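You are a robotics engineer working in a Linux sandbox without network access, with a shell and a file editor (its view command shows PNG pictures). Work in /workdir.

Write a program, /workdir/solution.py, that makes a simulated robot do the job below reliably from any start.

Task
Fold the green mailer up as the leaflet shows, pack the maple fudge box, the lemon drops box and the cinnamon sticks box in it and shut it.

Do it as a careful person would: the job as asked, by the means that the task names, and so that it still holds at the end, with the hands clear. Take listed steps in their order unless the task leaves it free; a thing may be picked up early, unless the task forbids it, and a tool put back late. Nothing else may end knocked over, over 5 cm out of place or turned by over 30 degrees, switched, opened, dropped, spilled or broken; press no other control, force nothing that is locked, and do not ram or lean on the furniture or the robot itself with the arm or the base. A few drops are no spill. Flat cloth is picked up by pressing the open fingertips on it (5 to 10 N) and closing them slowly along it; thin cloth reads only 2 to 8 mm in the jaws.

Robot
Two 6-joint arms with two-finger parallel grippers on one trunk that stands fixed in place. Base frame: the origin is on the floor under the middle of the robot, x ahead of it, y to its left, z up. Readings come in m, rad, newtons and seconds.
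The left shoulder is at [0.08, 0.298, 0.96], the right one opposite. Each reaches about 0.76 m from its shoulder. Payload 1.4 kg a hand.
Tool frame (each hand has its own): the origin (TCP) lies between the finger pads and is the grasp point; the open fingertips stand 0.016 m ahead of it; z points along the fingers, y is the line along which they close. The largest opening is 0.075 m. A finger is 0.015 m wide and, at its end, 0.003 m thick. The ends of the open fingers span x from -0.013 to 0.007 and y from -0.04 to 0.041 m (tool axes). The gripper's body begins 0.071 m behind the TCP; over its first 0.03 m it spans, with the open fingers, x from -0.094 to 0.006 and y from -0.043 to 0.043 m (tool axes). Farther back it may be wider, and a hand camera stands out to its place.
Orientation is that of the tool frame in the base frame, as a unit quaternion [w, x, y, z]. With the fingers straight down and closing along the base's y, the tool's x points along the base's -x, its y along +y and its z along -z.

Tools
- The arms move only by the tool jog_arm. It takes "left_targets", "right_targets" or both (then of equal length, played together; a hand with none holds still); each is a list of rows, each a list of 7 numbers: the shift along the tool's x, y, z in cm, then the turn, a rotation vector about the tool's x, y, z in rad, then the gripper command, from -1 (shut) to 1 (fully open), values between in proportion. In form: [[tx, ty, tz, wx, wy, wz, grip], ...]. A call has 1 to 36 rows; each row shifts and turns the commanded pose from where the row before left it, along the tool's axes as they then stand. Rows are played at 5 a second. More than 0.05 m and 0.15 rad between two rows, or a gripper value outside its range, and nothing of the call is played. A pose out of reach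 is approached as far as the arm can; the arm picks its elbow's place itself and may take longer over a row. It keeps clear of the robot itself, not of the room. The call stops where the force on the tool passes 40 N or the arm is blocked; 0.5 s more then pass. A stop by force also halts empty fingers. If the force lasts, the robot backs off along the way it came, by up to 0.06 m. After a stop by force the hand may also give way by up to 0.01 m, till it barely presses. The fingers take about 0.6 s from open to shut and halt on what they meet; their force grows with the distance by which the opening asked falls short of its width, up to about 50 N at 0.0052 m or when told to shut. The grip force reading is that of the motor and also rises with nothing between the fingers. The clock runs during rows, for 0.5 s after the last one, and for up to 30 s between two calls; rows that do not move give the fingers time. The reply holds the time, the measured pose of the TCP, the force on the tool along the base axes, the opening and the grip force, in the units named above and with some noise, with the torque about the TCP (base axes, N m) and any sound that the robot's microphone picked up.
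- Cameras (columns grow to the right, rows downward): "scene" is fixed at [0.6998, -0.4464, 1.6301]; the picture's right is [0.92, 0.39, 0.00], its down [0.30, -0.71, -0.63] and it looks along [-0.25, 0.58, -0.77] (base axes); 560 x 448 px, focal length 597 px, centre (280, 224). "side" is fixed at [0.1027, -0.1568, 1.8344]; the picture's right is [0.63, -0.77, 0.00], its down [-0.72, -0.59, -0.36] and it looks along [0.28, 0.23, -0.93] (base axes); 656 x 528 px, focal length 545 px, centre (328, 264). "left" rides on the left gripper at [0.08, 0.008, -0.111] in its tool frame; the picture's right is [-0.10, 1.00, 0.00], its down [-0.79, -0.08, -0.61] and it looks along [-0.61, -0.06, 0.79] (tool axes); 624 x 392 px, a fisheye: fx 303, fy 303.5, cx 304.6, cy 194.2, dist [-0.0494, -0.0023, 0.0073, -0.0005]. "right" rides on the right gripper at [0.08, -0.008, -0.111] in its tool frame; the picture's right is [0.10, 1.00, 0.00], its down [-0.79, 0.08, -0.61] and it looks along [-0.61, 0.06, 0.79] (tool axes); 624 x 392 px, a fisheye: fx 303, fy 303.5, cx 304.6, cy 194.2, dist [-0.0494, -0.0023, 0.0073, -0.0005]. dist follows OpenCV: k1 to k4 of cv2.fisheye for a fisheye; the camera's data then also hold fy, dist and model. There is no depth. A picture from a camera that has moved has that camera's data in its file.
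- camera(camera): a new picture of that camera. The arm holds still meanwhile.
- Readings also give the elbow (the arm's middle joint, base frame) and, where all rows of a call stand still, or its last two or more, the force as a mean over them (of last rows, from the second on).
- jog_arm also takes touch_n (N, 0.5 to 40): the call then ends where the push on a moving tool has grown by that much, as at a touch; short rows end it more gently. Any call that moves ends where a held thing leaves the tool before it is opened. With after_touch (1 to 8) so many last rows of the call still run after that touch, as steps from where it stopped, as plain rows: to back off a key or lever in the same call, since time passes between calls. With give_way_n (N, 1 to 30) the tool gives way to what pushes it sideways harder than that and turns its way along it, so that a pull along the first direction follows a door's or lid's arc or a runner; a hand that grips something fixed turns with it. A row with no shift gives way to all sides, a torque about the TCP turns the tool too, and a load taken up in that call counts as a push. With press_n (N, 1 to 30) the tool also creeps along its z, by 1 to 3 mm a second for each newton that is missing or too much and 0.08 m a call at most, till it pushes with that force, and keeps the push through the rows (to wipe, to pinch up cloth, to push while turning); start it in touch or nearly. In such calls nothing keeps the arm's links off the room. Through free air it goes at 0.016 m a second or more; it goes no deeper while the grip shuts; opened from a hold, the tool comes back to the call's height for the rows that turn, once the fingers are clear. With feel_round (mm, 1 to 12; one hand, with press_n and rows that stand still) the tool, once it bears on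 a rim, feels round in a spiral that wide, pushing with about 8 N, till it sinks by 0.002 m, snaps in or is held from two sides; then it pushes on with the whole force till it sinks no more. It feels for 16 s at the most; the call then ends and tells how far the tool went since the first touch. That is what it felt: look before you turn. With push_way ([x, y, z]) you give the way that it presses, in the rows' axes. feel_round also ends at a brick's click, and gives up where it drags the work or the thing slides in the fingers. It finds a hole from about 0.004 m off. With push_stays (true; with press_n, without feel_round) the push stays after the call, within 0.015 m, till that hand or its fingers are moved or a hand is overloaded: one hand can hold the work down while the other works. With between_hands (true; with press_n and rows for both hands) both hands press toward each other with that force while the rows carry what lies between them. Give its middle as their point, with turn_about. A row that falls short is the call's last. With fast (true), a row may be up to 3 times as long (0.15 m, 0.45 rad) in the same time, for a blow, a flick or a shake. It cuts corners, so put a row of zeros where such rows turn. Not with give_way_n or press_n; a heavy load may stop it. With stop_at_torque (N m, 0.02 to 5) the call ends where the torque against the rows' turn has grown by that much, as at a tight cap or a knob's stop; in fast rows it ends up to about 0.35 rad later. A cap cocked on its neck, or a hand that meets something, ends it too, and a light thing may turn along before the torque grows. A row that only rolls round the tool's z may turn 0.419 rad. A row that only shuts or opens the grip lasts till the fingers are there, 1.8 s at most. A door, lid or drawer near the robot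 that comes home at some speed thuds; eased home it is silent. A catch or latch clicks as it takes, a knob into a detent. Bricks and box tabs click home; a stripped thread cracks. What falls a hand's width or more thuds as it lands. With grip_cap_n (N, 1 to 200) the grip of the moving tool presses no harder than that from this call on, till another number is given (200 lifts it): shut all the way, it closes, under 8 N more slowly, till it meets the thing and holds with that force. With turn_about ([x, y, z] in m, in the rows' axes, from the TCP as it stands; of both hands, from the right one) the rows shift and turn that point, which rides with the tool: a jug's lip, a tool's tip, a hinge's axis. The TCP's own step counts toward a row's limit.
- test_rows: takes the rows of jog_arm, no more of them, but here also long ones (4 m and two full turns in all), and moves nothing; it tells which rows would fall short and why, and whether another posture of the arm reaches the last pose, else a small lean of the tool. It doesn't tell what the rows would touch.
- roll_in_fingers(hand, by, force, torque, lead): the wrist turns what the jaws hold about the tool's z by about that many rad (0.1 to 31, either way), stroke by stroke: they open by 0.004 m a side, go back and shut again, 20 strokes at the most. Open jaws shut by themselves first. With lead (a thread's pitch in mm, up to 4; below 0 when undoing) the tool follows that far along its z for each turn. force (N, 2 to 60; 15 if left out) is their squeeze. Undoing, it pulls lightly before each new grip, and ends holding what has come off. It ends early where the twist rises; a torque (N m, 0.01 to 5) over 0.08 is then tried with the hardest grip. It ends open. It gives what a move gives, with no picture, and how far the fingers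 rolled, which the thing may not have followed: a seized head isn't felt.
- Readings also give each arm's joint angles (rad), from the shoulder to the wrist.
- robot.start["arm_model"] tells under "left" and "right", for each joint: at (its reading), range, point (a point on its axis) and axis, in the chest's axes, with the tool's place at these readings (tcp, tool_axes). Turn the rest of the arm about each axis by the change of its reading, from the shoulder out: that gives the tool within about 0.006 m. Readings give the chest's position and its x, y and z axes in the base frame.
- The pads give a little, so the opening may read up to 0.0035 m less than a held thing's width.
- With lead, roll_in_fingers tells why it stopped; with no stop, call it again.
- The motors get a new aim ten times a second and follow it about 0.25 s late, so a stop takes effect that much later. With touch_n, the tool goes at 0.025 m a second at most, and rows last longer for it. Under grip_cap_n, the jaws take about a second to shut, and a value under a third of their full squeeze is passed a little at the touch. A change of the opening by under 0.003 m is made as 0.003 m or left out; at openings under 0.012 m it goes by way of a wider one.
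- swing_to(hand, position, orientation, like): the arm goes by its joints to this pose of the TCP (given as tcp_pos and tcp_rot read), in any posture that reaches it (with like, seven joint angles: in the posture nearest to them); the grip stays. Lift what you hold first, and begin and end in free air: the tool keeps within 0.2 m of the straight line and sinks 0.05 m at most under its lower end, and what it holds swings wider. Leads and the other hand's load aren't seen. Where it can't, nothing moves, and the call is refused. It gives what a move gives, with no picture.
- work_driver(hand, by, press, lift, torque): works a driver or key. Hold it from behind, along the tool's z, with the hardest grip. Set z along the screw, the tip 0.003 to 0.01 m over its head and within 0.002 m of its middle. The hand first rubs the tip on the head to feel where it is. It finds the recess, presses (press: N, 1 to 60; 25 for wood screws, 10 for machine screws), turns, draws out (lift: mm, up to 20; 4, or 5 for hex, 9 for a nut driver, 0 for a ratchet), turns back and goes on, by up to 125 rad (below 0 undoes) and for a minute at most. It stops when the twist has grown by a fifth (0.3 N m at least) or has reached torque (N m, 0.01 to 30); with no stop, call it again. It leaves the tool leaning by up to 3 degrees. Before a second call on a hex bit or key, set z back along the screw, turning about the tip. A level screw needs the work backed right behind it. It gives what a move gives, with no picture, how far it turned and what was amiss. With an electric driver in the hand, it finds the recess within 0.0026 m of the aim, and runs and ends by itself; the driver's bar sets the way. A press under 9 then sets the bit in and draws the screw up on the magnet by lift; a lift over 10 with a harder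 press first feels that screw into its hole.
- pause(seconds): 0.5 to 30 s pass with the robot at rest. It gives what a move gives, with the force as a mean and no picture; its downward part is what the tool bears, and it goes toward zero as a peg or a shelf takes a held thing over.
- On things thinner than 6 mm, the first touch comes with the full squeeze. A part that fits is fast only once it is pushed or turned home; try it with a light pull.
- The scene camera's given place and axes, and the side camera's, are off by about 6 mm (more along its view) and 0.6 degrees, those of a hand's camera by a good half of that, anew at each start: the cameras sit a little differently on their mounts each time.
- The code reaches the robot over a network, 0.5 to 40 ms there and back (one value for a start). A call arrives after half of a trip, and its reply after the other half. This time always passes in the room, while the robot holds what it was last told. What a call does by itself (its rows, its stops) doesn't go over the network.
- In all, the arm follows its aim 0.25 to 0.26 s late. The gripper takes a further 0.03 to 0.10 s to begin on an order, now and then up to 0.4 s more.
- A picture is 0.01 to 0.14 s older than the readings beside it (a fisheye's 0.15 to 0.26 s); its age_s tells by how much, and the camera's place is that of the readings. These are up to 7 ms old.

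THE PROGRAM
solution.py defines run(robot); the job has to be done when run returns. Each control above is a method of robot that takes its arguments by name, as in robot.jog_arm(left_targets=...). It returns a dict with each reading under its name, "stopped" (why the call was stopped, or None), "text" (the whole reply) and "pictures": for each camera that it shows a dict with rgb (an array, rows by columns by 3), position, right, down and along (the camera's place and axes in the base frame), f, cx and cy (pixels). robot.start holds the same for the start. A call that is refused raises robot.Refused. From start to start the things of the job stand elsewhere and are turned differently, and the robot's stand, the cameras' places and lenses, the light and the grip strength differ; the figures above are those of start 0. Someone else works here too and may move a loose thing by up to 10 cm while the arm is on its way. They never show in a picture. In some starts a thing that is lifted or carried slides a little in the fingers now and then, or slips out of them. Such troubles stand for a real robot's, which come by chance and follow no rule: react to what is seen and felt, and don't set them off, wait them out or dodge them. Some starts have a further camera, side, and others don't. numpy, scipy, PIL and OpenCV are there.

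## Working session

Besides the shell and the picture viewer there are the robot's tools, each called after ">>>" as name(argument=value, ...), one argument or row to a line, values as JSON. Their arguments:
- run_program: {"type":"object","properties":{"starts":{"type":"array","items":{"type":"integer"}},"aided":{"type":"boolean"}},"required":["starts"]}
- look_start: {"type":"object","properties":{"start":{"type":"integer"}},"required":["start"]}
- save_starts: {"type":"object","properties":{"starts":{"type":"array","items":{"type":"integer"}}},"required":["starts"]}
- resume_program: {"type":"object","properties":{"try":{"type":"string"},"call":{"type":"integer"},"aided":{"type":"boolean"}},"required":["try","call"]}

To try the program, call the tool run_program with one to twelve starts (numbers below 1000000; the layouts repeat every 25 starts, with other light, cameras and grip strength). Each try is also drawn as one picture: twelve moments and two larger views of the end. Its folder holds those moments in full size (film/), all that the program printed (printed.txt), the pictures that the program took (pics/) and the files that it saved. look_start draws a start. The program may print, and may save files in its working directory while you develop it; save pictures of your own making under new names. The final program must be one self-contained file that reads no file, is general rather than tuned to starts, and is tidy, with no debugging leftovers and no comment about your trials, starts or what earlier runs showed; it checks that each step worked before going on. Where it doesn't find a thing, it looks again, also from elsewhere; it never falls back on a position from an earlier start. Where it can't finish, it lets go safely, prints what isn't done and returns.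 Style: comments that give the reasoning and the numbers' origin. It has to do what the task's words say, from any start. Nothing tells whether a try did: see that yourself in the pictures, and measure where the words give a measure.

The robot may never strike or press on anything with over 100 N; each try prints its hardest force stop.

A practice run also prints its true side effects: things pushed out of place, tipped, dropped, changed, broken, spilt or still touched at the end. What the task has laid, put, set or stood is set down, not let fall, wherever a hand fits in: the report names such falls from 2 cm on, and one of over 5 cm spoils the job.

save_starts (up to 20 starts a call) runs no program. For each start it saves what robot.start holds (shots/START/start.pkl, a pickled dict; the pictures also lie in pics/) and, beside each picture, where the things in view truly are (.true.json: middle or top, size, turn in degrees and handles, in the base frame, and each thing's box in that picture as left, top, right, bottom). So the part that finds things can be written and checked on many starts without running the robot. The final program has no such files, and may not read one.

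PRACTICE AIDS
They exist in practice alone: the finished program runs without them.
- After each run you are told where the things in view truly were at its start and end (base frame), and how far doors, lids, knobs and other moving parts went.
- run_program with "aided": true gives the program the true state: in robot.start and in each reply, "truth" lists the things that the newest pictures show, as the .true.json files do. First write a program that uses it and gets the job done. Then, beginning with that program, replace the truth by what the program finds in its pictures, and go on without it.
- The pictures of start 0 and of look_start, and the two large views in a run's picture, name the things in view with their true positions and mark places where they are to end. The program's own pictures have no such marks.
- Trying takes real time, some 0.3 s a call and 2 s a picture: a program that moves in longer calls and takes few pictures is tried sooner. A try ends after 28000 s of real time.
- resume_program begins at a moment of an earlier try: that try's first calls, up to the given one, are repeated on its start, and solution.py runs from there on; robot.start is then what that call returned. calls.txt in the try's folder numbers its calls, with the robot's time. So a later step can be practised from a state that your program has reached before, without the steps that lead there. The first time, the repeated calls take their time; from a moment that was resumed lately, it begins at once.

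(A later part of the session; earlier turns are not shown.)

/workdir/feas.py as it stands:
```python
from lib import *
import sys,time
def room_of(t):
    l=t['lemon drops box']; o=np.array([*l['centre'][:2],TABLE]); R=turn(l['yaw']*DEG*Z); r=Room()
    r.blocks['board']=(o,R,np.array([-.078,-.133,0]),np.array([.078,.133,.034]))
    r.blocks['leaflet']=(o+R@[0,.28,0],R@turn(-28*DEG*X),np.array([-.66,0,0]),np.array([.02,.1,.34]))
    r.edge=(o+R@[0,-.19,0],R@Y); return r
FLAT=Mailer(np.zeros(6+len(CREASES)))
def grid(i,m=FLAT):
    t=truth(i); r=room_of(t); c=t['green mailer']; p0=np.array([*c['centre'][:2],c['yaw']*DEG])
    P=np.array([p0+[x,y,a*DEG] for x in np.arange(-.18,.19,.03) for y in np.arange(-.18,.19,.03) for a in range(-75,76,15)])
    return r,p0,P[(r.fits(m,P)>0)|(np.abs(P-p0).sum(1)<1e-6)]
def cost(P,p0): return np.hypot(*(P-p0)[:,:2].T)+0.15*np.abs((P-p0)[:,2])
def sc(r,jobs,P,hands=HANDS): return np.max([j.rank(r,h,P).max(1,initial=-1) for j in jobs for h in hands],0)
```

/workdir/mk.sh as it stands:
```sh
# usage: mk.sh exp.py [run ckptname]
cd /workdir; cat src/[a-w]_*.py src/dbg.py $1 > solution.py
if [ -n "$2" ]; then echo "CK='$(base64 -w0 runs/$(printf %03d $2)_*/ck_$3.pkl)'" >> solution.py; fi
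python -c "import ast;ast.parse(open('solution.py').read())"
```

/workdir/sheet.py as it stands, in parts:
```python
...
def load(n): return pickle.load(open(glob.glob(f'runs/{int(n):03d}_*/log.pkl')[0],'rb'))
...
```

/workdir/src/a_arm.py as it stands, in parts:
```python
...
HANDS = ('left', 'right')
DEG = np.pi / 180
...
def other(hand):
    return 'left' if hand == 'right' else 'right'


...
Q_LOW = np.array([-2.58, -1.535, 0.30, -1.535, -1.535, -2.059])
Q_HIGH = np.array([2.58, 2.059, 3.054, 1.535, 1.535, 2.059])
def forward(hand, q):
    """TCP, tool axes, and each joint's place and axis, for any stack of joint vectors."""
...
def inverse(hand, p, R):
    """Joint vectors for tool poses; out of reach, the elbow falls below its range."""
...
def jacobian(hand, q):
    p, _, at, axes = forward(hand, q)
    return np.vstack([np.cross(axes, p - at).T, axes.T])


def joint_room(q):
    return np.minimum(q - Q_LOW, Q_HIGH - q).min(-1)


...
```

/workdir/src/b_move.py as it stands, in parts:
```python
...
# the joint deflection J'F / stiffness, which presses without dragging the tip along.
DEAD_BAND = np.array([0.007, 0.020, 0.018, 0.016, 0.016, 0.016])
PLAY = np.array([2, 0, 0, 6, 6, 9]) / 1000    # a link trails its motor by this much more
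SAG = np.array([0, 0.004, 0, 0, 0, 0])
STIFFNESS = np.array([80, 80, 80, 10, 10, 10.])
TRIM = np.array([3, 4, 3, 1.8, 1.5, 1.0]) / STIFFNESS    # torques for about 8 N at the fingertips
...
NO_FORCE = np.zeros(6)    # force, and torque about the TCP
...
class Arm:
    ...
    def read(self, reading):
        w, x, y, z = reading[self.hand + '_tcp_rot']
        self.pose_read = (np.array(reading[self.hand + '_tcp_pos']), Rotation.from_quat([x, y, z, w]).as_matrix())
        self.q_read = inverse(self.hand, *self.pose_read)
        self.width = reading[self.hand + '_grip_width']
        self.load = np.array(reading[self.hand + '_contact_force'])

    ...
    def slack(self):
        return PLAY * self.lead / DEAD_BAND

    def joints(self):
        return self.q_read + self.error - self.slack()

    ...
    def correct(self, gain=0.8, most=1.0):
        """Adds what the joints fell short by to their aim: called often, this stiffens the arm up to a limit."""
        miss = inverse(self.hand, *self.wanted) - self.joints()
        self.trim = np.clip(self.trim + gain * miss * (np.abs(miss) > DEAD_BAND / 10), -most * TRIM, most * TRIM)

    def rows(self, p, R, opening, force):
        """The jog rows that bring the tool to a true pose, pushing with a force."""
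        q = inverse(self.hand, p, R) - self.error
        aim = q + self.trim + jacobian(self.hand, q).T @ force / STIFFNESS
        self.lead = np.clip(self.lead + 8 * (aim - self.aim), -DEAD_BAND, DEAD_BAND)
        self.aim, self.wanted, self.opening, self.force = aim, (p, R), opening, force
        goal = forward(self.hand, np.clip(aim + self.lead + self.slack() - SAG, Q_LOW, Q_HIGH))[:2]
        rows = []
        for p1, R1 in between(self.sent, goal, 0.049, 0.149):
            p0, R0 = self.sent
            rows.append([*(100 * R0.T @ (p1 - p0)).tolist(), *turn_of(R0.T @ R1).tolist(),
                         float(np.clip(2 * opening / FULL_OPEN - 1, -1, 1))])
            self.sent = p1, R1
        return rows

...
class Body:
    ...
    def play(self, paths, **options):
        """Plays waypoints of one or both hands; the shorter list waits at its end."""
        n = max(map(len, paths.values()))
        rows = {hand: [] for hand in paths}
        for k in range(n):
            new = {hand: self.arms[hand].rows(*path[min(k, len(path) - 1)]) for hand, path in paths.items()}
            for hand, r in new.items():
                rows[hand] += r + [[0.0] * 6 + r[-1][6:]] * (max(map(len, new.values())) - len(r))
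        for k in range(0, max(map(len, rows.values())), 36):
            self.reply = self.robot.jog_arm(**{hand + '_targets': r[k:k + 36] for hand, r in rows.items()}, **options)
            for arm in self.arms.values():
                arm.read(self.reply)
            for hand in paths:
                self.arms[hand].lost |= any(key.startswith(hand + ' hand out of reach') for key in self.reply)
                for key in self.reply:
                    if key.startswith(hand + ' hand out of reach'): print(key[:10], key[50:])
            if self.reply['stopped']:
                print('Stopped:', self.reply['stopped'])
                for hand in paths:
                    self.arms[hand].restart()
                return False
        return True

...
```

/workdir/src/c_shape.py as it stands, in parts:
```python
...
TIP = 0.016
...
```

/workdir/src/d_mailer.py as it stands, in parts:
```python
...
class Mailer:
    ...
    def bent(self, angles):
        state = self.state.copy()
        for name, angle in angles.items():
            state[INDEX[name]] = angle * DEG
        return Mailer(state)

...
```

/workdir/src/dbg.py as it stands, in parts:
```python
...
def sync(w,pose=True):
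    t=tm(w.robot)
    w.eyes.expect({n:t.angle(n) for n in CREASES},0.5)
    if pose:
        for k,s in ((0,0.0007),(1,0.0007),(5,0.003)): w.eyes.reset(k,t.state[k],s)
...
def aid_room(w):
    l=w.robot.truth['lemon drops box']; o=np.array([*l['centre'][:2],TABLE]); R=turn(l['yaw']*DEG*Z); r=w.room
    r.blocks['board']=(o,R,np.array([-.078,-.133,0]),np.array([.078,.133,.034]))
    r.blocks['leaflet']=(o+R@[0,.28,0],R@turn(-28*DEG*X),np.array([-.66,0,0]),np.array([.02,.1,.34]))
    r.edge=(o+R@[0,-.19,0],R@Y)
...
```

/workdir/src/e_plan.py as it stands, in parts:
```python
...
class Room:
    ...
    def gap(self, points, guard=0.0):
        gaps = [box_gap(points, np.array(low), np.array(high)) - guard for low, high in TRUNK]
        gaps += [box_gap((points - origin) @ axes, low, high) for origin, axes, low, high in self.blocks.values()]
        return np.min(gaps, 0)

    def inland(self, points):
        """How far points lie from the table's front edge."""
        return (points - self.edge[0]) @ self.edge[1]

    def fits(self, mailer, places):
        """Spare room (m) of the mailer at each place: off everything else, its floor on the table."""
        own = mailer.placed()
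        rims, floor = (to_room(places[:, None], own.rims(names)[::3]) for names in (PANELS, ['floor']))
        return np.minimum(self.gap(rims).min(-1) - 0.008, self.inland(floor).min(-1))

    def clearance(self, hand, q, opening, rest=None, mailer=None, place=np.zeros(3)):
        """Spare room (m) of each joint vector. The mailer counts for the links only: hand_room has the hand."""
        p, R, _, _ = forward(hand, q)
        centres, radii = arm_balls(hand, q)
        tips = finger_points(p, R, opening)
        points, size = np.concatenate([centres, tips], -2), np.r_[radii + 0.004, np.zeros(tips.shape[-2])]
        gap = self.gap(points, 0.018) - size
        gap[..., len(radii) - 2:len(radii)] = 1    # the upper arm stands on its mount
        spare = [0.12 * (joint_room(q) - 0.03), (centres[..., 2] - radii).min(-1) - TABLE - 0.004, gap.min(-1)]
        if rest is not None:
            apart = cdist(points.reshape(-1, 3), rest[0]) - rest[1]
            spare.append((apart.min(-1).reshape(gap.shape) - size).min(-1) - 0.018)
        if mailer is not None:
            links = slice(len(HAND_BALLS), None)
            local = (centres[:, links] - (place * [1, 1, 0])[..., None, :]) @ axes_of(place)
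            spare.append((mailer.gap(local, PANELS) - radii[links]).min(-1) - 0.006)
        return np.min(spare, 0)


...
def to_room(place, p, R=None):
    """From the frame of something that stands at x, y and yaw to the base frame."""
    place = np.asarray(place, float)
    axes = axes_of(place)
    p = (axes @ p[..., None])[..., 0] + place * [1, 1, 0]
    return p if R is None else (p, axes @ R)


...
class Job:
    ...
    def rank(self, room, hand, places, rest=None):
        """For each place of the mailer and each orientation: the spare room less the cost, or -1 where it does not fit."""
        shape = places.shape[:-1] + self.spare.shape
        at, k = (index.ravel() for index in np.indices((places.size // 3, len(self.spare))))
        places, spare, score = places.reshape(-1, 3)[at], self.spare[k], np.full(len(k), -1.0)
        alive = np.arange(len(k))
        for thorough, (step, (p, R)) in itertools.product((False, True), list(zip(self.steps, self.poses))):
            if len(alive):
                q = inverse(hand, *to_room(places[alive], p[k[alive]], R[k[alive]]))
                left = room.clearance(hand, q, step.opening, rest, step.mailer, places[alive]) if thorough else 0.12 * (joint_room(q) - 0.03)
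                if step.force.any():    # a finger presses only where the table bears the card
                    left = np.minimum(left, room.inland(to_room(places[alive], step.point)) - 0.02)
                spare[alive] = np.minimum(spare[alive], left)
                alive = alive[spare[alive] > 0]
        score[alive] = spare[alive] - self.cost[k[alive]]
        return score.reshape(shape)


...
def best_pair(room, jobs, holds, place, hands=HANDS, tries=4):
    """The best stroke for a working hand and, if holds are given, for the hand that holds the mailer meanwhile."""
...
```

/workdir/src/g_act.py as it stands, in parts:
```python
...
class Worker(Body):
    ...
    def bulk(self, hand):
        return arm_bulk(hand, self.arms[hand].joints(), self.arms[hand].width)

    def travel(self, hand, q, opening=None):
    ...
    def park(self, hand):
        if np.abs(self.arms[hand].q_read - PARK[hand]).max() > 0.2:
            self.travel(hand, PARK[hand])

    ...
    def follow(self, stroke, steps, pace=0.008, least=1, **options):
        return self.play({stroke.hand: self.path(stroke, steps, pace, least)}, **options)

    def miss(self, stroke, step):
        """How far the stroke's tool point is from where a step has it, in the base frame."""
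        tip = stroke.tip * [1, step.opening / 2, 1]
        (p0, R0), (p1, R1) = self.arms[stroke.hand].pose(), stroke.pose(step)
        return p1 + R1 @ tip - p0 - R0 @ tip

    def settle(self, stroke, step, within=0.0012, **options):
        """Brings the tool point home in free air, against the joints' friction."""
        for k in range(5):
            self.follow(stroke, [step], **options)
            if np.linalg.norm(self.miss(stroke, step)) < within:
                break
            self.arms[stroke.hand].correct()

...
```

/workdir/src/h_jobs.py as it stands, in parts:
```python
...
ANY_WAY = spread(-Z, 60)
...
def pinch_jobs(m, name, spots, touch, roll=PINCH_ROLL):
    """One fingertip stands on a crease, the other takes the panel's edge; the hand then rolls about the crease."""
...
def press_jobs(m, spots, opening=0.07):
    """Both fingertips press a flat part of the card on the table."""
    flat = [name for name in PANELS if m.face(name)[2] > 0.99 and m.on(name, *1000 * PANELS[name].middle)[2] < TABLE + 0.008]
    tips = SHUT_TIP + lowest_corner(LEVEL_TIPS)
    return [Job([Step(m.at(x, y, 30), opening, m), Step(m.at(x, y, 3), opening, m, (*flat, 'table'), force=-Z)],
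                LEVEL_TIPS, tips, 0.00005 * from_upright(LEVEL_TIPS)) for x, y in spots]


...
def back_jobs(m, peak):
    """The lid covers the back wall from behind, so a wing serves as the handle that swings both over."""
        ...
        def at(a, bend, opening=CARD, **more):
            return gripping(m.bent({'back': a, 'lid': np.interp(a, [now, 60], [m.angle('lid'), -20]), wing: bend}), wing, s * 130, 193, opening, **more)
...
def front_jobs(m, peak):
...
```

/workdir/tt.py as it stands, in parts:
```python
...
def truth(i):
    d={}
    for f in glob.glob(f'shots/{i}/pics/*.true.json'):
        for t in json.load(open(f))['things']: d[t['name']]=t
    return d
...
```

>>> resume_program(
  try="021_start4",
  call=46,
  aided=true,
)

```text
start 4: the program ran to its end; ended at 125 s after 16 calls; force stops 0; side effects: none; picture: runs/025_start4/film.png
truly, at the start (base frame, m): green mailer middle [0.417, -0.141, 0.751], turned -80.0 degrees; maple fudge box middle [0.342, -0.53, 0.774], turned -90.0 degrees; green mailer inside top [0.421, -0.141, 0.753], turned -80.0 degrees; lemon drops box middle [0.43, -0.53, 0.774], turned -90.0 degrees; cinnamon sticks box middle [0.518, -0.53, 0.774], turned -90.0 degrees; green mailer left front ear middle [0.308, -0.043, 0.751], turned to -0.0 degrees (shut 90.0, open 0.0); green mailer right front ear middle [0.347, -0.27, 0.751], turned to -0.0 degrees (shut 90.0, open 0.0); green mailer left wall top middle [0.388, 0.024, 0.751], turned to 0.0 degrees (shut 90.0, open 0.0); green mailer left outer wall middle [0.395, -0.014, 0.751], turned to -0.0 degrees (shut 90.0, open 0.0); green mailer left inner wall middle [0.382, 0.062, 0.751], turned to 0.0 degrees (shut 90.0, open 0.0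); green mailer front wall middle [0.327, -0.157, 0.751], turned to 0.0 degrees (shut 90.0, open 0.0); green mailer right outer wall middle [0.439, -0.268, 0.751], turned to -0.0 degrees (shut 90.0, open 0.0); green mailer right wall top middle [0.446, -0.307, 0.751], turned to 0.0 degrees (shut 90.0, open 0.0); green mailer right inner wall middle [0.452, -0.344, 0.751], turned to 0.0 degrees (shut 90.0, open 0.0); green mailer left back ear middle [0.487, -0.012, 0.751], turned to 0.0 degrees (shut 90.0, open 0.0); green mailer back wall middle [0.508, -0.126, 0.751], turned to -0.0 degrees (shut 90.0, open 0.0)
truly, at the end (base frame, m): green mailer middle [0.354, -0.162, 0.752], turned -84.0 degrees; maple fudge box middle [0.342, -0.53, 0.774], turned -90.0 degrees; green mailer inside top [0.358, -0.162, 0.753], turned -84.0 degrees; lemon drops box middle [0.43, -0.53, 0.774], turned -90.0 degrees; cinnamon sticks box middle [0.518, -0.53, 0.774], turned -90.0 degrees; green mailer front wall middle [0.263, -0.171, 0.752], turned to 0.2 degrees (shut 90.0, open 0.0); green mailer right front ear middle [0.275, -0.286, 0.752], turned to 0.2 degrees (shut 90.0, open 0.0); green mailer right outer wall middle [0.367, -0.291, 0.752], turned to 0.0 degrees (shut 90.0, open 0.0); green mailer back wall middle [0.444, -0.153, 0.762], turned to 16.8 degrees (shut 90.0, open 0.0); green mailer right wall top middle [0.371, -0.329, 0.752], turned to 0.2 degrees (shut 90.0, open 0.0); green mailer right back ear middle [0.454, -0.268, 0.763], turned to 3.8 degrees (shut 90.0, open 0.0); green mailer left front ear middle [0.253, -0.057, 0.752], turned to 0.1 degrees (shut 90.0, open 0.0); green mailer left outer wall middle [0.341, -0.034, 0.752], turned to 0.0 degrees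 (shut 90.0, open 0.0); green mailer right inner wall middle [0.375, -0.367, 0.752], turned to 0.1 degrees (shut 90.0, open 0.0); green mailer left back ear middle [0.432, -0.039, 0.761], turned to 0.2 degrees (shut 90.0, open 0.0); green mailer left wall top middle [0.338, 0.005, 0.752], turned to -0.0 degrees (shut 90.0, open 0.0)
truly, parts that move: green mailer left front ear turns from 90 (shut) to 0 (open) degrees: -0 at the start, -0 to 0.1 on the way, 0.1 at the end; green mailer right front ear turns from 90 (shut) to 0 (open) degrees: -0 at the start, -0 to 0.2 on the way, 0.2 at the end; green mailer left wall top turns from 90 (shut) to 0 (open) degrees: 0 at the start, 0 to 0 on the way, -0 at the end; green mailer left outer wall turns from 90 (shut) to 0 (open) degrees: -0 at the start, -0 to -0 on the way, 0 at the end; green mailer left inner wall turns from 90 (shut) to 0 (open) degrees: 0 at the start, 0 to 0 on the way, 0 at the end; green mailer front wall turns from 90 (shut) to 0 (open) degrees: 0 at the start, 0 to 0.2 on the way, 0.2 at the end; green mailer right outer wall turns from 90 (shut) to 0 (open) degrees: -0 at the start, -0 to -0 on the way, 0 at the end; green mailer right wall top turns from 90 (shut) to 0 (open) degrees: 0 at the start, 0 to 0.3 on the way, 0.2 at the end
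pick -0.2 [6, 6] ('right', array([-0.14, 0.04, -0.99]), array([-0.99, -0.01, 0.14]), array([45, -57]))
56 touch: off [0 0.9 0] rot [0 1 0] w 74.8 F [2 -2 11] trim [-4 -2 -7  4  5  7] back=18 beR=4 moved [0 0 0] 
right hand arm can
58 shut: off [-1.5 -0.3 0] rot [1 1 0] w 69.4 F [1 -2 13] trim [-4 -2 -7  4  5  7] back=18 beR=4 moved [0 0 0] 
60 rolled: off [-2.6 46.3 -8.3] rot [10 1 -1] w 29.3 F [1 -5 3] trim [-4 -2 -7  4  5  7] back=17 beR=4 moved [-1 14 1] 
62 away: off [-10 22.5 16.3] rot [5 5 -1] w 74.8 F [0 1 -4] trim [-4 -2 -7  4  5  7] back=17 beR=4 moved [-3 14 1] 
CKPT pinched call 62
pick -1000 [127, 128]
FAILED no stroke
```

```bash
cd /workdir; cat > t1.py <<'EOF'
from feas import *
for l in load(25):
    r=l['r']; print(l['n'],l['call'],r['clock'],r['right_tcp_pos'],r['right_joint angles'],r['right_contact_force'],[k[45:] for k in r if 'reach' in k] if l['call']=='jog_arm' else '')
EOF
python t1.py; grep -n swing runs/025_start4/calls.txt | cut -c1-300
```

```text
47 swing_to 99.2 [0.3942, -0.275, 0.8128] [-0.045, 0.194, 0.0, 2.817, -0.672, 1.593, 1.466] [0.3, 0.5, -0.9] 
48 jog_arm 103.0 [0.2412, -0.2199, 0.7884] [0.087, 0.042, 0.0, 2.697, 0.387, 1.449, 1.599] [-0.4, 0.5, 1.4] []
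49 pause 104.0 [0.2395, -0.2211, 0.7877] [0.087, 0.044, 0.0, 2.697, 0.396, 1.454, 1.607] [-1.2, 1.4, 2.0] 
50 camera 104.0 [0.2395, -0.2211, 0.7877] [0.087, 0.044, 0.0, 2.697, 0.396, 1.454, 1.607] [-1.2, 1.4, 2.0] 
51 jog_arm 105.3 [0.2442, -0.2164, 0.7718] [0.093, 0.131, 0.0, 2.719, 0.264, 1.435, 1.611] [0.3, -2.3, 2.2] []
52 jog_arm 106.0 [0.2547, -0.2157, 0.776] [0.082, 0.136, 0.0, 2.686, 0.271, 1.424, 1.567] [-1.5, 1.9, 1.2] []
53 jog_arm 106.8 [0.2418, -0.218, 0.772] [0.089, 0.134, 0.0, 2.709, 0.288, 1.438, 1.592] [2.4, -1.3, -2.9] []
54 jog_arm 107.7 [0.2578, -0.2169, 0.7755] [0.093, 0.127, 0.0, 2.691, 0.258, 1.445, 1.607] [0.1, -2.4, -2.8] []
55 jog_arm 108.5 [0.2376, -0.217, 0.7722] [0.087, 0.127, 0.0, 2.723, 0.281, 1.428, 1.574] [1.6, 1.3, -1.6] []
56 jog_arm 109.8 [0.2504, -0.2164, 0.7662] [0.075, 0.178, 0.0, 2.712, 0.209, 1.417, 1.58] [-1.7, -2.0, 10.8] []
57 jog_arm 110.7 [0.248, -0.217, 0.7654] [0.077, 0.18, 0.0, 2.712, 0.216, 1.422, 1.585] [-1.2, 0.5, 11.9] [' the arm can']
58 jog_arm 113.0 [0.2493, -0.2169, 0.7651] [0.079, 0.18, 0.0, 2.712, 0.209, 1.422, 1.587] [-1.7, -1.3, 12.7] []
59 jog_arm 117.4 [0.314, -0.2082, 0.7762] [0.084, 0.857, 0.0, 1.716, 1.234, 1.408, 1.6] [-4.9, -1.5, 3.3] []
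60 pause 121.9 [0.3151, -0.2075, 0.775] [0.082, 0.86, 0.0, 1.714, 1.227, 1.405, 1.599] [-3.4, -1.4, 2.4] 
61 jog_arm 123.1 [0.2886, -0.2054, 0.8024] [0.08, 0.829, 0.0, 1.744, 1.346, 1.374, 1.531] [3.3, 0.5, -2.6] []
62 jog_arm 124.6 [0.311, -0.204, 0.8345] [0.079, 0.81, 0.0, 1.611, 1.485, 1.372, 1.518] [1.2, 0.0, -3.8] []
47:47 99.2 s swing_to
```

```bash
cd /workdir; cat > src/e15.py <<'EOF'
def main(w):
    sync(w); aid_room(w); D=[]; rng=np.random.default_rng(1)
    for h in HANDS: w.park(h)
    for k in range(14):
        Q={}
        for h in HANDS:
            s=1 if h=='left' else -1
            while True:
                R=ANY_WAY[rng.integers(len(ANY_WAY))]; p=np.array([rng.uniform(.2,.6),s*rng.uniform(.17,.45),rng.uniform(.83,.9)]); q=inverse(h,p,R)
                if joint_room(q)>0.2 and w.room.clearance(h,q[None],0.075,w.bulk(other(h)))[0]>0.02: break
            w.travel(h,q); Q[h]=q
        sg=rng.choice([-1,1],6)
        for d in (1,-1,1):
            paths={h:[(*forward(h,Q[h]+d*sg*0.04*f)[:2],0.075,NO_FORCE) for f in (0,0.5,1)] for h in HANDS}
            w.play(paths); r0={h:w.arms[h].q_read for h in HANDS}
            r=w.robot.pause(seconds=1.0)
            for h in HANDS:
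                a=w.arms[h]; a.read(r); D.append((h,k,d*sg,inverse(h,*a.sent),r0[h],a.q_read))
    pickle.dump(D,open('id.pkl','wb'))
EOF
sh mk.sh src/e15.py
```

```text
(no output)
```

>>> run_program(
  starts=[4,8],
  aided=true,
)

```text
start 4: the program ran to its end; ended at 240 s after 114 calls; force stops 0; side effects: none; picture: runs/026_start4/film.png
truly, at the start (base frame, m): green mailer middle [0.417, -0.141, 0.751], turned -80.0 degrees; maple fudge box middle [0.342, -0.53, 0.774], turned -90.0 degrees; green mailer inside top [0.421, -0.141, 0.753], turned -80.0 degrees; lemon drops box middle [0.43, -0.53, 0.774], turned -90.0 degrees; cinnamon sticks box middle [0.518, -0.53, 0.774], turned -90.0 degrees; green mailer left front ear middle [0.308, -0.043, 0.751], turned to -0.0 degrees (shut 90.0, open 0.0); green mailer right front ear middle [0.347, -0.27, 0.751], turned to -0.0 degrees (shut 90.0, open 0.0); green mailer left wall top middle [0.388, 0.024, 0.751], turned to 0.0 degrees (shut 90.0, open 0.0); green mailer left outer wall middle [0.395, -0.014, 0.751], turned to -0.0 degrees (shut 90.0, open 0.0); green mailer left inner wall middle [0.382, 0.062, 0.751], turned to 0.0 degrees (shut 90.0, open 0.0); green mailer front wall middle [0.327, -0.157, 0.751], turned to 0.0 degrees (shut 90.0, open 0.0); green mailer right outer wall middle [0.439, -0.268, 0.751], turned to -0.0 degrees (shut 90.0, open 0.0); green mailer right wall top middle [0.446, -0.307, 0.751], turned to 0.0 degrees (shut 90.0, open 0.0); green mailer right inner wall middle [0.452, -0.344, 0.751], turned to 0.0 degrees (shut 90.0, open 0.0); green mailer left back ear middle [0.487, -0.012, 0.751], turned to 0.0 degrees (shut 90.0, open 0.0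); green mailer back wall middle [0.508, -0.126, 0.751], turned to -0.0 degrees (shut 90.0, open 0.0)
truly, at the end (base frame, m): green mailer middle [0.417, -0.141, 0.751], turned -80.0 degrees; maple fudge box middle [0.342, -0.53, 0.774], turned -90.0 degrees; green mailer inside top [0.421, -0.141, 0.753], turned -80.0 degrees; lemon drops box middle [0.43, -0.53, 0.774], turned -90.0 degrees; cinnamon sticks box middle [0.518, -0.53, 0.774], turned -90.0 degrees; green mailer front wall middle [0.327, -0.157, 0.751], turned to 0.0 degrees (shut 90.0, open 0.0); green mailer right outer wall middle [0.439, -0.268, 0.751], turned to -0.0 degrees (shut 90.0, open 0.0); green mailer right front ear middle [0.347, -0.27, 0.751], turned to -0.0 degrees (shut 90.0, open 0.0); green mailer back wall middle [0.508, -0.126, 0.751], turned to -0.0 degrees (shut 90.0, open 0.0); green mailer right wall top middle [0.446, -0.307, 0.751], turned to 0.0 degrees (shut 90.0, open 0.0); green mailer right back ear middle [0.526, -0.239, 0.751], turned to 0.0 degrees (shut 90.0, open 0.0); green mailer left front ear middle [0.308, -0.043, 0.751], turned to -0.0 degrees (shut 90.0, open 0.0); green mailer left outer wall middle [0.395, -0.014, 0.751], turned to -0.0 degrees (shut 90.0, open 0.0); green mailer right inner wall middle [0.452, -0.344, 0.751], turned to 0.0 degrees (shut 90.0, open 0.0); blue gym shorts middle [0.445, 0.48, 0.778], its own corners (two of the hem, then the upper outer ends) [[0.501, 0.541, 0.755], [0.403, 0.52, 0.755], [0.35, 0.527, 0.785], [0.405, 0.573, 0.765]], the middle of its top edge [0.379, 0.438, 0.805], 23% lying open; green mailer left back ear middle [0.487, -0.012, 0.751], turned to 0.0 degrees (shut 90.0, open 0.0)
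truly, parts that move: green mailer left front ear turns from 90 (shut) to 0 (open) degrees: -0 at the start, -0 to -0 on the way, -0 at the end; green mailer right front ear turns from 90 (shut) to 0 (open) degrees: -0 at the start, -0 to -0 on the way, -0 at the end; green mailer left wall top turns from 90 (shut) to 0 (open) degrees: 0 at the start, 0 to 0 on the way, 0 at the end; green mailer left outer wall turns from 90 (shut) to 0 (open) degrees: -0 at the start, -0 to -0 on the way, -0 at the end; green mailer left inner wall turns from 90 (shut) to 0 (open) degrees: 0 at the start, 0 to 0 on the way, 0 at the end; green mailer front wall turns from 90 (shut) to 0 (open) degrees: 0 at the start, 0 to 0 on the way, 0 at the end; green mailer right outer wall turns from 90 (shut) to 0 (open) degrees: -0 at the start, -0 to -0 on the way, -0 at the end; green mailer right wall top turns from 90 (shut) to 0 (open) degrees: 0 at the start, 0 to 0 on the way, 0 at the end

start 8: the program ran to its end; ended at 237 s after 114 calls; force stops 0; side effects: none; picture: runs/026_start8/film.png
truly, at the start (base frame, m): green mailer middle [0.401, 0.186, 0.751], turned -44.0 degrees; maple fudge box middle [0.581, -0.098, 0.774], turned -45.0 degrees; green mailer inside top [0.404, 0.189, 0.753], turned -44.0 degrees; lemon drops box middle [0.643, -0.035, 0.774], turned -45.0 degrees; cinnamon sticks box middle [0.706, 0.027, 0.774], turned -45.0 degrees; green mailer left outer wall middle [0.308, 0.275, 0.751], turned to -0.0 degrees (shut 90.0, open 0.0); green mailer left front ear middle [0.255, 0.2, 0.751], turned to -0.0 degrees (shut 90.0, open 0.0); green mailer left wall top middle [0.279, 0.302, 0.751], turned to 0.0 degrees (shut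 90.0, open 0.0); green mailer left inner wall middle [0.252, 0.328, 0.751], turned to 0.0 degrees (shut 90.0, open 0.0); green mailer left back ear middle [0.38, 0.331, 0.751], turned to 0.0 degrees (shut 90.0, open 0.0); green mailer front wall middle [0.338, 0.12, 0.751], turned to 0.0 degrees (shut 90.0, open 0.0); green mailer back wall middle [0.465, 0.253, 0.751], turned to -0.0 degrees (shut 90.0, open 0.0); green mailer right front ear middle [0.422, 0.041, 0.751], turned to -0.0 degrees (shut 90.0, open 0.0); green mailer left lid wing middle [0.448, 0.393, 0.751], turned to 0.0 degrees (shut 90.0, open 0.0); green mailer right outer wall middle [0.495, 0.097, 0.751], turned to -0.0 degrees (shut 90.0, open 0.0); green mailer lid middle [0.527, 0.318, 0.751], turned to -0.0 degrees (shut 90.0, open 0.0)
truly, at the end (base frame, m): green mailer middle [0.401, 0.186, 0.751], turned -44.0 degrees; maple fudge box middle [0.581, -0.098, 0.774], turned -45.0 degrees; green mailer inside top [0.404, 0.189, 0.753], turned -44.0 degrees; lemon drops box middle [0.643, -0.035, 0.774], turned -45.0 degrees; cinnamon sticks box middle [0.706, 0.027, 0.774], turned -45.0 degrees; green mailer left back ear middle [0.38, 0.331, 0.751], turned to 0.0 degrees (shut 90.0, open 0.0); green mailer back wall middle [0.465, 0.253, 0.751], turned to -0.0 degrees (shut 90.0, open 0.0); green mailer left outer wall middle [0.308, 0.275, 0.751], turned to -0.0 degrees (shut 90.0, open 0.0); green mailer left wall top middle [0.279, 0.302, 0.751], turned to 0.0 degrees (shut 90.0, open 0.0); green mailer left lid wing middle [0.448, 0.393, 0.751], turned to 0.0 degrees (shut 90.0, open 0.0); green mailer lid middle [0.527, 0.318, 0.751], turned to -0.0 degrees (shut 90.0, open 0.0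); green mailer left inner wall middle [0.252, 0.328, 0.751], turned to 0.0 degrees (shut 90.0, open 0.0); green mailer left front ear middle [0.255, 0.2, 0.751], turned to -0.0 degrees (shut 90.0, open 0.0); green mailer front wall middle [0.338, 0.12, 0.751], turned to 0.0 degrees (shut 90.0, open 0.0); green mailer right back ear middle [0.547, 0.173, 0.751], turned to 0.0 degrees (shut 90.0, open 0.0); green mailer right outer wall middle [0.495, 0.097, 0.751], turned to -0.0 degrees (shut 90.0, open 0.0)
truly, parts that move: green mailer left outer wall turns from 90 (shut) to 0 (open) degrees: -0 at the start, -0 to -0 on the way, -0 at the end; green mailer left front ear turns from 90 (shut) to 0 (open) degrees: -0 at the start, -0 to -0 on the way, -0 at the end; green mailer left wall top turns from 90 (shut) to 0 (open) degrees: 0 at the start, 0 to 0 on the way, 0 at the end; green mailer left inner wall turns from 90 (shut) to 0 (open) degrees: 0 at the start, 0 to 0 on the way, 0 at the end; green mailer left back ear turns from 90 (shut) to 0 (open) degrees: 0 at the start, 0 to 0 on the way, 0 at the end; green mailer front wall turns from 90 (shut) to 0 (open) degrees: 0 at the start, 0 to 0 on the way, 0 at the end; green mailer back wall turns from 90 (shut) to 0 (open) degrees: -0 at the start, -0 to -0 on the way, -0 at the end; green mailer right front ear turns from 90 (shut) to 0 (open) degrees: -0 at the start, -0 to -0 on the way, -0 at the end
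```

```bash
cd /workdir; cat > t1.py <<'EOF'
from feas import *
np.set_printoptions(formatter={'float':lambda v:f'{v:5.1f}'})
for st in (4,8):
  D=pickle.load(open(f'runs/026_start{st}/id.pkl','rb'))
  for h in HANDS:
    d=[x for x in D if x[0]==h]; B=[];F=[];Q=[];L=[]
    for k in range(14):
        a,b,c=d[3*k:3*k+3]; e=[(x[3]-x[5])*1000 for x in (a,b,c)]
        B.append((e[1]+e[2])/2); F.append((e[2]-e[1])/2*c[2]); Q.append(c[5]); L.append((c[5]-c[4])*c[2]*1000)
    B,F,Q,L=map(np.array,(B,F,Q,L))
    print(st,h,'bias',B.mean(0),B.std(0),'fric',F.mean(0),F.std(0),'late',L.mean(0))
    if st==4 and h=='right':
        for k in np.argsort(Q[:,1]): print(Q[k]*10,B[k],F[k])
EOF
python t1.py
```

```text
4 left bias [ -1.1   1.2  -8.3   1.3  -0.1   1.0] [  2.2   3.6   4.3   4.1   3.5   3.3] fric [  8.5  21.7  13.9  13.3  14.6  10.9] [  2.0   5.2   2.9   4.5   3.5   2.1] late [  0.4   0.8   1.9   6.3   3.6   4.2]
4 right bias [  1.8  -3.6  -3.5   2.8  -1.2  -0.2] [  1.8   2.7   3.7   3.1   2.9   1.9] fric [  8.2  22.3  13.2  11.2  15.0  10.3] [  1.1   5.5   2.9   3.2   1.9   1.4] late [  0.9   1.2   1.9   3.5   5.2   5.2]
[ -0.1  -0.1  24.7   5.7  -0.2  -5.3] [  3.0  -2.8  -5.4   2.3  -1.1  -0.5] [  8.2   9.5  11.0   8.3  10.8  10.5]
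[ -3.8   0.9  21.8   7.3   7.4   8.9] [ -2.4 -10.9   0.5   7.5   1.5   4.7] [  7.8  20.1  13.5   9.2  18.4  11.2]
[ -0.8   1.1  22.8  10.4   4.2   7.9] [  2.1  -1.9  -3.3   1.7   3.3  -3.1] [ 10.0  14.0  13.7   9.5  13.6  10.4]
[ -3.0   1.5  23.1   8.6  -2.2   4.3] [  3.1  -4.8  -3.1   1.4  -4.7  -1.6] [  7.4  16.9  13.2  11.6  13.1   9.4]
[  2.7   1.7  20.2   4.4  -5.5  -6.2] [  1.0  -5.7  -1.3  -1.6  -5.3   1.1] [  7.4  20.3  15.6   8.2  15.7  11.4]
[ -1.4   4.0  24.0  -2.5   9.4 -17.0] [  2.4  -2.3  -5.4   3.9   0.7   0.9] [  7.5  23.1   9.9  14.4  16.4  10.0]
[  3.0   5.0  17.3   8.3   4.0  17.7] [  3.5  -3.8  -4.7   2.8  -0.3  -0.3] [  7.8  24.5  14.4  11.9  14.0   8.5]
[  0.7   5.7  15.4  11.7   4.5  -8.3] [  2.7  -1.6  -3.9   3.5   2.0   1.9] [  9.8  24.9  13.3   9.2  16.1   8.3]
[  4.5   6.1  16.2   9.2  -4.7 -12.6] [  2.8  -0.6  -6.3   4.6  -5.1  -0.2] [  7.8  27.0  20.7  16.2  14.4  11.8]
[  5.3   6.7  13.7  10.7  -3.9   5.2] [  2.3  -4.7  -2.0   5.5  -3.7  -2.3] [  8.3  25.3  15.0  12.2  14.5   9.7]
[  0.5   6.8  13.1  12.4   1.8  17.7] [  1.1   0.9 -11.0   6.5   1.0  -1.0] [  6.1  26.3   9.6   4.3  15.2  13.6]
[  5.5   7.1  17.2  13.8  -2.6  11.6] [  1.4  -4.2  -2.5   2.1  -2.8  -1.7] [ 10.1  21.4   8.8  13.8  13.5   9.1]
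[ -1.8   7.3  13.5  12.5   5.1   9.3] [  4.1  -2.6  -6.4   4.3   1.9  -0.6] [  9.1  28.3  14.2  12.3  16.5   9.8]
[  1.2   9.2  12.6  13.1  -4.8   9.2] [ -1.4  -5.7   5.6  -5.1  -4.4   0.0] [  8.1  29.9  12.5  15.6  17.2  10.8]
8 left bias [ -1.5  -1.2  -5.1  -2.4   0.7   2.0] [  2.4   5.8   5.3   4.7   2.7   3.8] fric [  5.9  22.7  15.6  14.8  14.7  12.6] [  2.3   5.0   3.4   3.0   3.0   1.5] late [  0.4   0.7   2.2   6.2   5.2   4.0]
8 right bias [  0.1  -3.2  -3.4   0.8   1.2   2.5] [  1.9   5.0   5.4   3.9   3.8   2.3] fric [  7.6  23.0  14.9  15.1  18.1  11.7] [  1.3   4.5   4.6   4.3   2.2   2.3] late [  0.7   0.2   0.3   1.8   4.7   4.7]
```

```bash
cd /workdir; cat > t1.py <<'EOF'
from feas import *
np.set_printoptions(formatter={'float':lambda v:f'{v:5.1f}'})
F=[];B=[];G=[]
for st in (4,8):
  D=pickle.load(open(f'runs/026_start{st}/id.pkl','rb'))
  for h in HANDS:
    d=[x for x in D if x[0]==h]
    for k in range(14):
        a,b,c=d[3*k:3*k+3]; e=[(x[3]-x[5])*1000 for x in (a,b,c)]
        B.append((e[1]+e[2])/2); F.append((e[2]-e[1])/2*c[2]); p,R,at,ax=forward(h,c[5])
        G.append([np.cross(ax,x-at)[:,2] for x in (at[4]+0.04*R[:,2],at[2])])
F,B,G=map(np.array,(F,B,G))
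for j in range(6):
    g=G[:,0,j]+(G[:,1,j]*0.8 if j==1 else 0)
    for nm,y,x in(('F',F[:,j],np.abs(g)),('B',B[:,j],g)):
        A=np.c_[np.ones(len(y)),x]; c=np.linalg.lstsq(A,y,rcond=None)[0]; print(j,nm,c,np.array([y.std(),(y-A@c).std(),x.mean()*100]))
    if j==1: A=np.c_[np.ones(len(y)),np.abs(G[:,0,1])]; c=np.linalg.lstsq(A,F[:,1],rcond=None)[0]; print(c,(F[:,1]-A@c).std())
EOF
python t1.py
```

```text
0 F [  7.6   0.0] [  2.0   2.0   0.0]
0 B [ -0.2   0.0] [  2.5   2.5   0.0]
1 F [  8.6  32.0] [  5.1   2.5  43.2]
1 B [  1.4   7.2] [  4.8   4.7 -43.2]
[  4.0  53.3] 2.7610631382894066
2 F [  9.6  20.2] [  3.6   3.5  23.6]
2 B [  0.8  25.0] [  5.1   5.0 -23.6]
3 F [ 11.5  66.1] [  4.1   3.7   3.2]
3 B [  0.8  10.1] [  4.4   4.4  -1.6]
4 F [ 12.1 219.0] [  3.1   2.5   1.6]
4 B [  0.2 130.7] [  3.4   2.5  -0.0]
5 F [ 11.4   0.0] [  2.1   2.1   0.0]
5 B [  1.3   0.0] [  3.1   3.1   0.0]
```

```bash
cd /workdir; python - <<'EOF'
s=open('/workdir/src/b_move.py').read()
s=s.replace("""DEAD_BAND = np.array([0.007, 0.020, 0.018, 0.016, 0.016, 0.016])
""","""DEAD_BAND = np.array([7.5, 4, 9.6, 11.5, 12, 11.4]) / 1000    # measured by moving to and fro; it grows
DEAD_BAND_RISE = np.array([0, 53, 20, 66, 200, 0]) / 1000    # by this for each metre of the hand's lever on a joint
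""")
s=s.replace("SAG = np.array([0, 0.004, 0, 0, 0, 0])","SAG = np.array([0, 0.002, 0.005, 0, 0, 0])")
s=s.replace("return PLAY * self.lead / DEAD_BAND","return PLAY * self.lead")
a=s.index("        miss = inverse(self.hand, *self.wanted)"); b=s.index("        rows = []\n        for p1")
s=s[:a]+'''        miss = inverse(self.hand, *self.wanted) - self.joints()
        miss[np.abs(miss) < [0.001, 0.001, 0.0015, 0.003, 0.003, 0.006]] = 0    # under 0.5 mm at the fingertips
        self.trim = np.clip(self.trim + gain * miss, -most * TRIM, most * TRIM)
        self.lead += 0.5 * np.abs(np.sign(miss)) * (np.sign(miss) - self.lead)    # half the way only, so as not to overshoot

    def rows(self, p, R, opening, force):
        """The jog rows that bring the tool to a true pose, pushing with a force."""
        q = inverse(self.hand, p, R) - self.error
        aim = q + jacobian(self.hand, q).T @ force / STIFFNESS
        _, axes, at, about = forward(self.hand, q)
        band = DEAD_BAND + DEAD_BAND_RISE * np.abs(np.cross(about, at[4] + 0.04 * axes[:, 2] - at)[:, 2])
        self.lead = np.clip(self.lead + 3 * (aim - self.aim) / band, -1, 1)
        self.aim, self.wanted, self.opening, self.force = aim, (p, R), opening, force
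        goal = forward(self.hand, np.clip(aim + self.trim + band * self.lead + self.slack() - SAG, Q_LOW, Q_HIGH))[:2]
'''+s[b:]
s=s.replace("print(key[:10], key[50:])","print(key[:10], key[58:], self.reply[key])")
open('/workdir/src/b_move.py','w').write(s)
s=open('/workdir/src/g_act.py').read()
s=s.replace("""            self.follow(stroke, [step], **options)
            if np.linalg""","""            self.follow(stroke, [step, step], **options)    # the wrist takes a moment longer to come to rest
            if np.linalg""")
open('/workdir/src/g_act.py','w').write(s)
s=open('/workdir/src/e_plan.py').read()
s=s.replace("rest=None, mailer=None, place=np.zeros(3)):","rest=None, mailer=None, place=np.zeros(3), guard=0.018):").replace("gap = self.gap(points, 0.018) - size","gap = self.gap(points, guard) - size")
s=s.replace("""                left = room.clearance(hand, q, step.opening, rest, step.mailer, places[alive]) if thorough else 0.12 * (joint_room(q) - 0.03)
                if step.force.any():    # a finger presses only where the table bears the card
                    left = np.minimum(left, room.inland(to_room(places[alive], step.point)) - 0.02)
""","""                left = 0.12 * (joint_room(q) - 0.03)
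                if thorough:    # a push is asked for as a pose beyond the true one, and the trunk's guard goes by that
                    left = room.clearance(hand, q, step.opening, rest, step.mailer, places[alive], 0.033 if step.force.any() else 0.02)
                if step.force.any():    # fingers press only where the table is
                    for side in (-0.5, 0.5):
                        tip = p[k[alive]] + R[k[alive]] @ [0, side * step.opening, TIP]
                        left = np.minimum(left, room.inland(to_room(places[alive], tip)) - 0.008)
""")
open('/workdir/src/e_plan.py','w').write(s)
s=open('/workdir/src/g_act.py').read()
s=s.replace("""            if np.linalg.norm(self.miss(stroke, step)) < within:""","""            print('   settle', (1000 * self.miss(stroke, step)).round(1))
            if np.linalg.norm(self.miss(stroke, step)) < within:""")
open('/workdir/src/g_act.py','w').write(s)
EOF
cat > t1.py <<'EOF'
from feas import *
m=FLAT
J={}
J['pF']=pinch_jobs(m,'front',[(-45,-56.6),(45,-56.6)],('front','floor','table'))
J['pB']=pinch_jobs(m,'back',[(-108,55),(108,55)],('back ear L','back ear R','wing L','wing R','outer L','outer R','table','back'))
mm=m.bent({'back':18,'front':20})
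t=time.time(); J['F']=front_jobs(mm,150); print(time.time()-t,[len(j.options) for j in J['F']])
J['hold']=press_jobs(mm,[(200,0)]);J['holdL']=press_jobs(mm,[(-200,0)])
J['wing']=back_jobs(mm.bent({'front':88}),140)
print(' '*22,' '.join(f'{k:>5}' for k in J))
for i in (0,2,4,8,9,11,13,15,18,23):
    r,p0,P=grid(i); c=cost(P,p0); S={k:sc(r,j,P) for k,j in J.items()}
    print(f'{i:2} {p0[0]:.2f} {p0[1]:5.2f} {p0[2]/DEG:4.0f} {len(P):4}',' '.join(f'{(c[S[k]>0.005].min()*100 if (S[k]>0.005).any() else -1):5.0f}' for k in J),[(S[k]>0.005).sum().item() for k in J])
EOF
time python t1.py
```

```text
Still running in the background as job /tmp/bash_jobs.1000/55a86dc91fd2 (pid 4109).
```

```bash
kill -- -$(cat /tmp/bash_jobs.1000/55a86dc91fd2/pid); cat /tmp/bash_jobs.1000/55a86dc91fd2/stdout; cd /workdir; cat > t1.py <<'EOF'
from feas import *
m=FLAT
pF=pinch_jobs(m,'front',[(-45,-56.6),(45,-56.6)],('front','floor','table'))
pB=pinch_jobs(m,'back',[(-108,55),(108,55)],('back ear L','back ear R','wing L','wing R','outer L','outer R','table','back'))
mm=m.bent({'back':18,'front':20})
F=front_jobs(mm,150); H=press_jobs(mm,[(200,0),(-200,0),(140,0),(-140,0)]); W=back_jobs(mm.bent({'front':88}),140)
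r=room_of(truth(4))
for p in ([.417,-.141,-80],[.385,-.14,-88],[.385,-.14,-70],[.385,-.14,-55],[.385,-.08,-88],[.385,-.08,-60],[.42,-.04,-88]):
    p=np.array(p)*[1,1,DEG]; t=time.time(); print(p,r.fits(m,p[None]),[round(best_pair(r,j,h,p)[0]*1000,1) for j,h in((pF,None),(pB,None),(F,None),(F,H),(W,H))],round(time.time()-t,1))
EOF
time python t1.py
```

```text
[0.417 -0.141 -1.396] [-0.01628] [-1000, np.float64(8.8), np.float64(10.8), np.float64(10.8), np.float64(-0.3)] 5.6
[0.385 -0.14 -1.536] [0.01227] [-1000, np.float64(8.8), np.float64(8.9), np.float64(8.9), np.float64(1.4)] 4.8
[0.385 -0.14 -1.222] [0.01386] [-1000, np.float64(8.8), np.float64(10.5), np.float64(10.5), np.float64(-0.3)] 5.6
[0.385 -0.14 -0.9599] [0.0348] [np.float64(9.6), np.float64(8.8), np.float64(11.4), np.float64(-1.4), np.float64(9.7)] 5.5
[0.385 -0.08 -1.536] [0.01227] [-1000, np.float64(8.8), np.float64(8.9), np.float64(8.9), np.float64(10.5)] 1.8
[0.385 -0.08 -1.047] [0.02612] [np.float64(6.7), np.float64(8.8), np.float64(11.1), np.float64(8.7), np.float64(9.7)] 6.5
[0.42 -0.04 -1.536] [-0.01627] [-1000, np.float64(8.8), np.float64(10.8), np.float64(10.8), -1000] 0.9
real	0m34.021s
user	0m24.698s
sys	0m7.612s
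```

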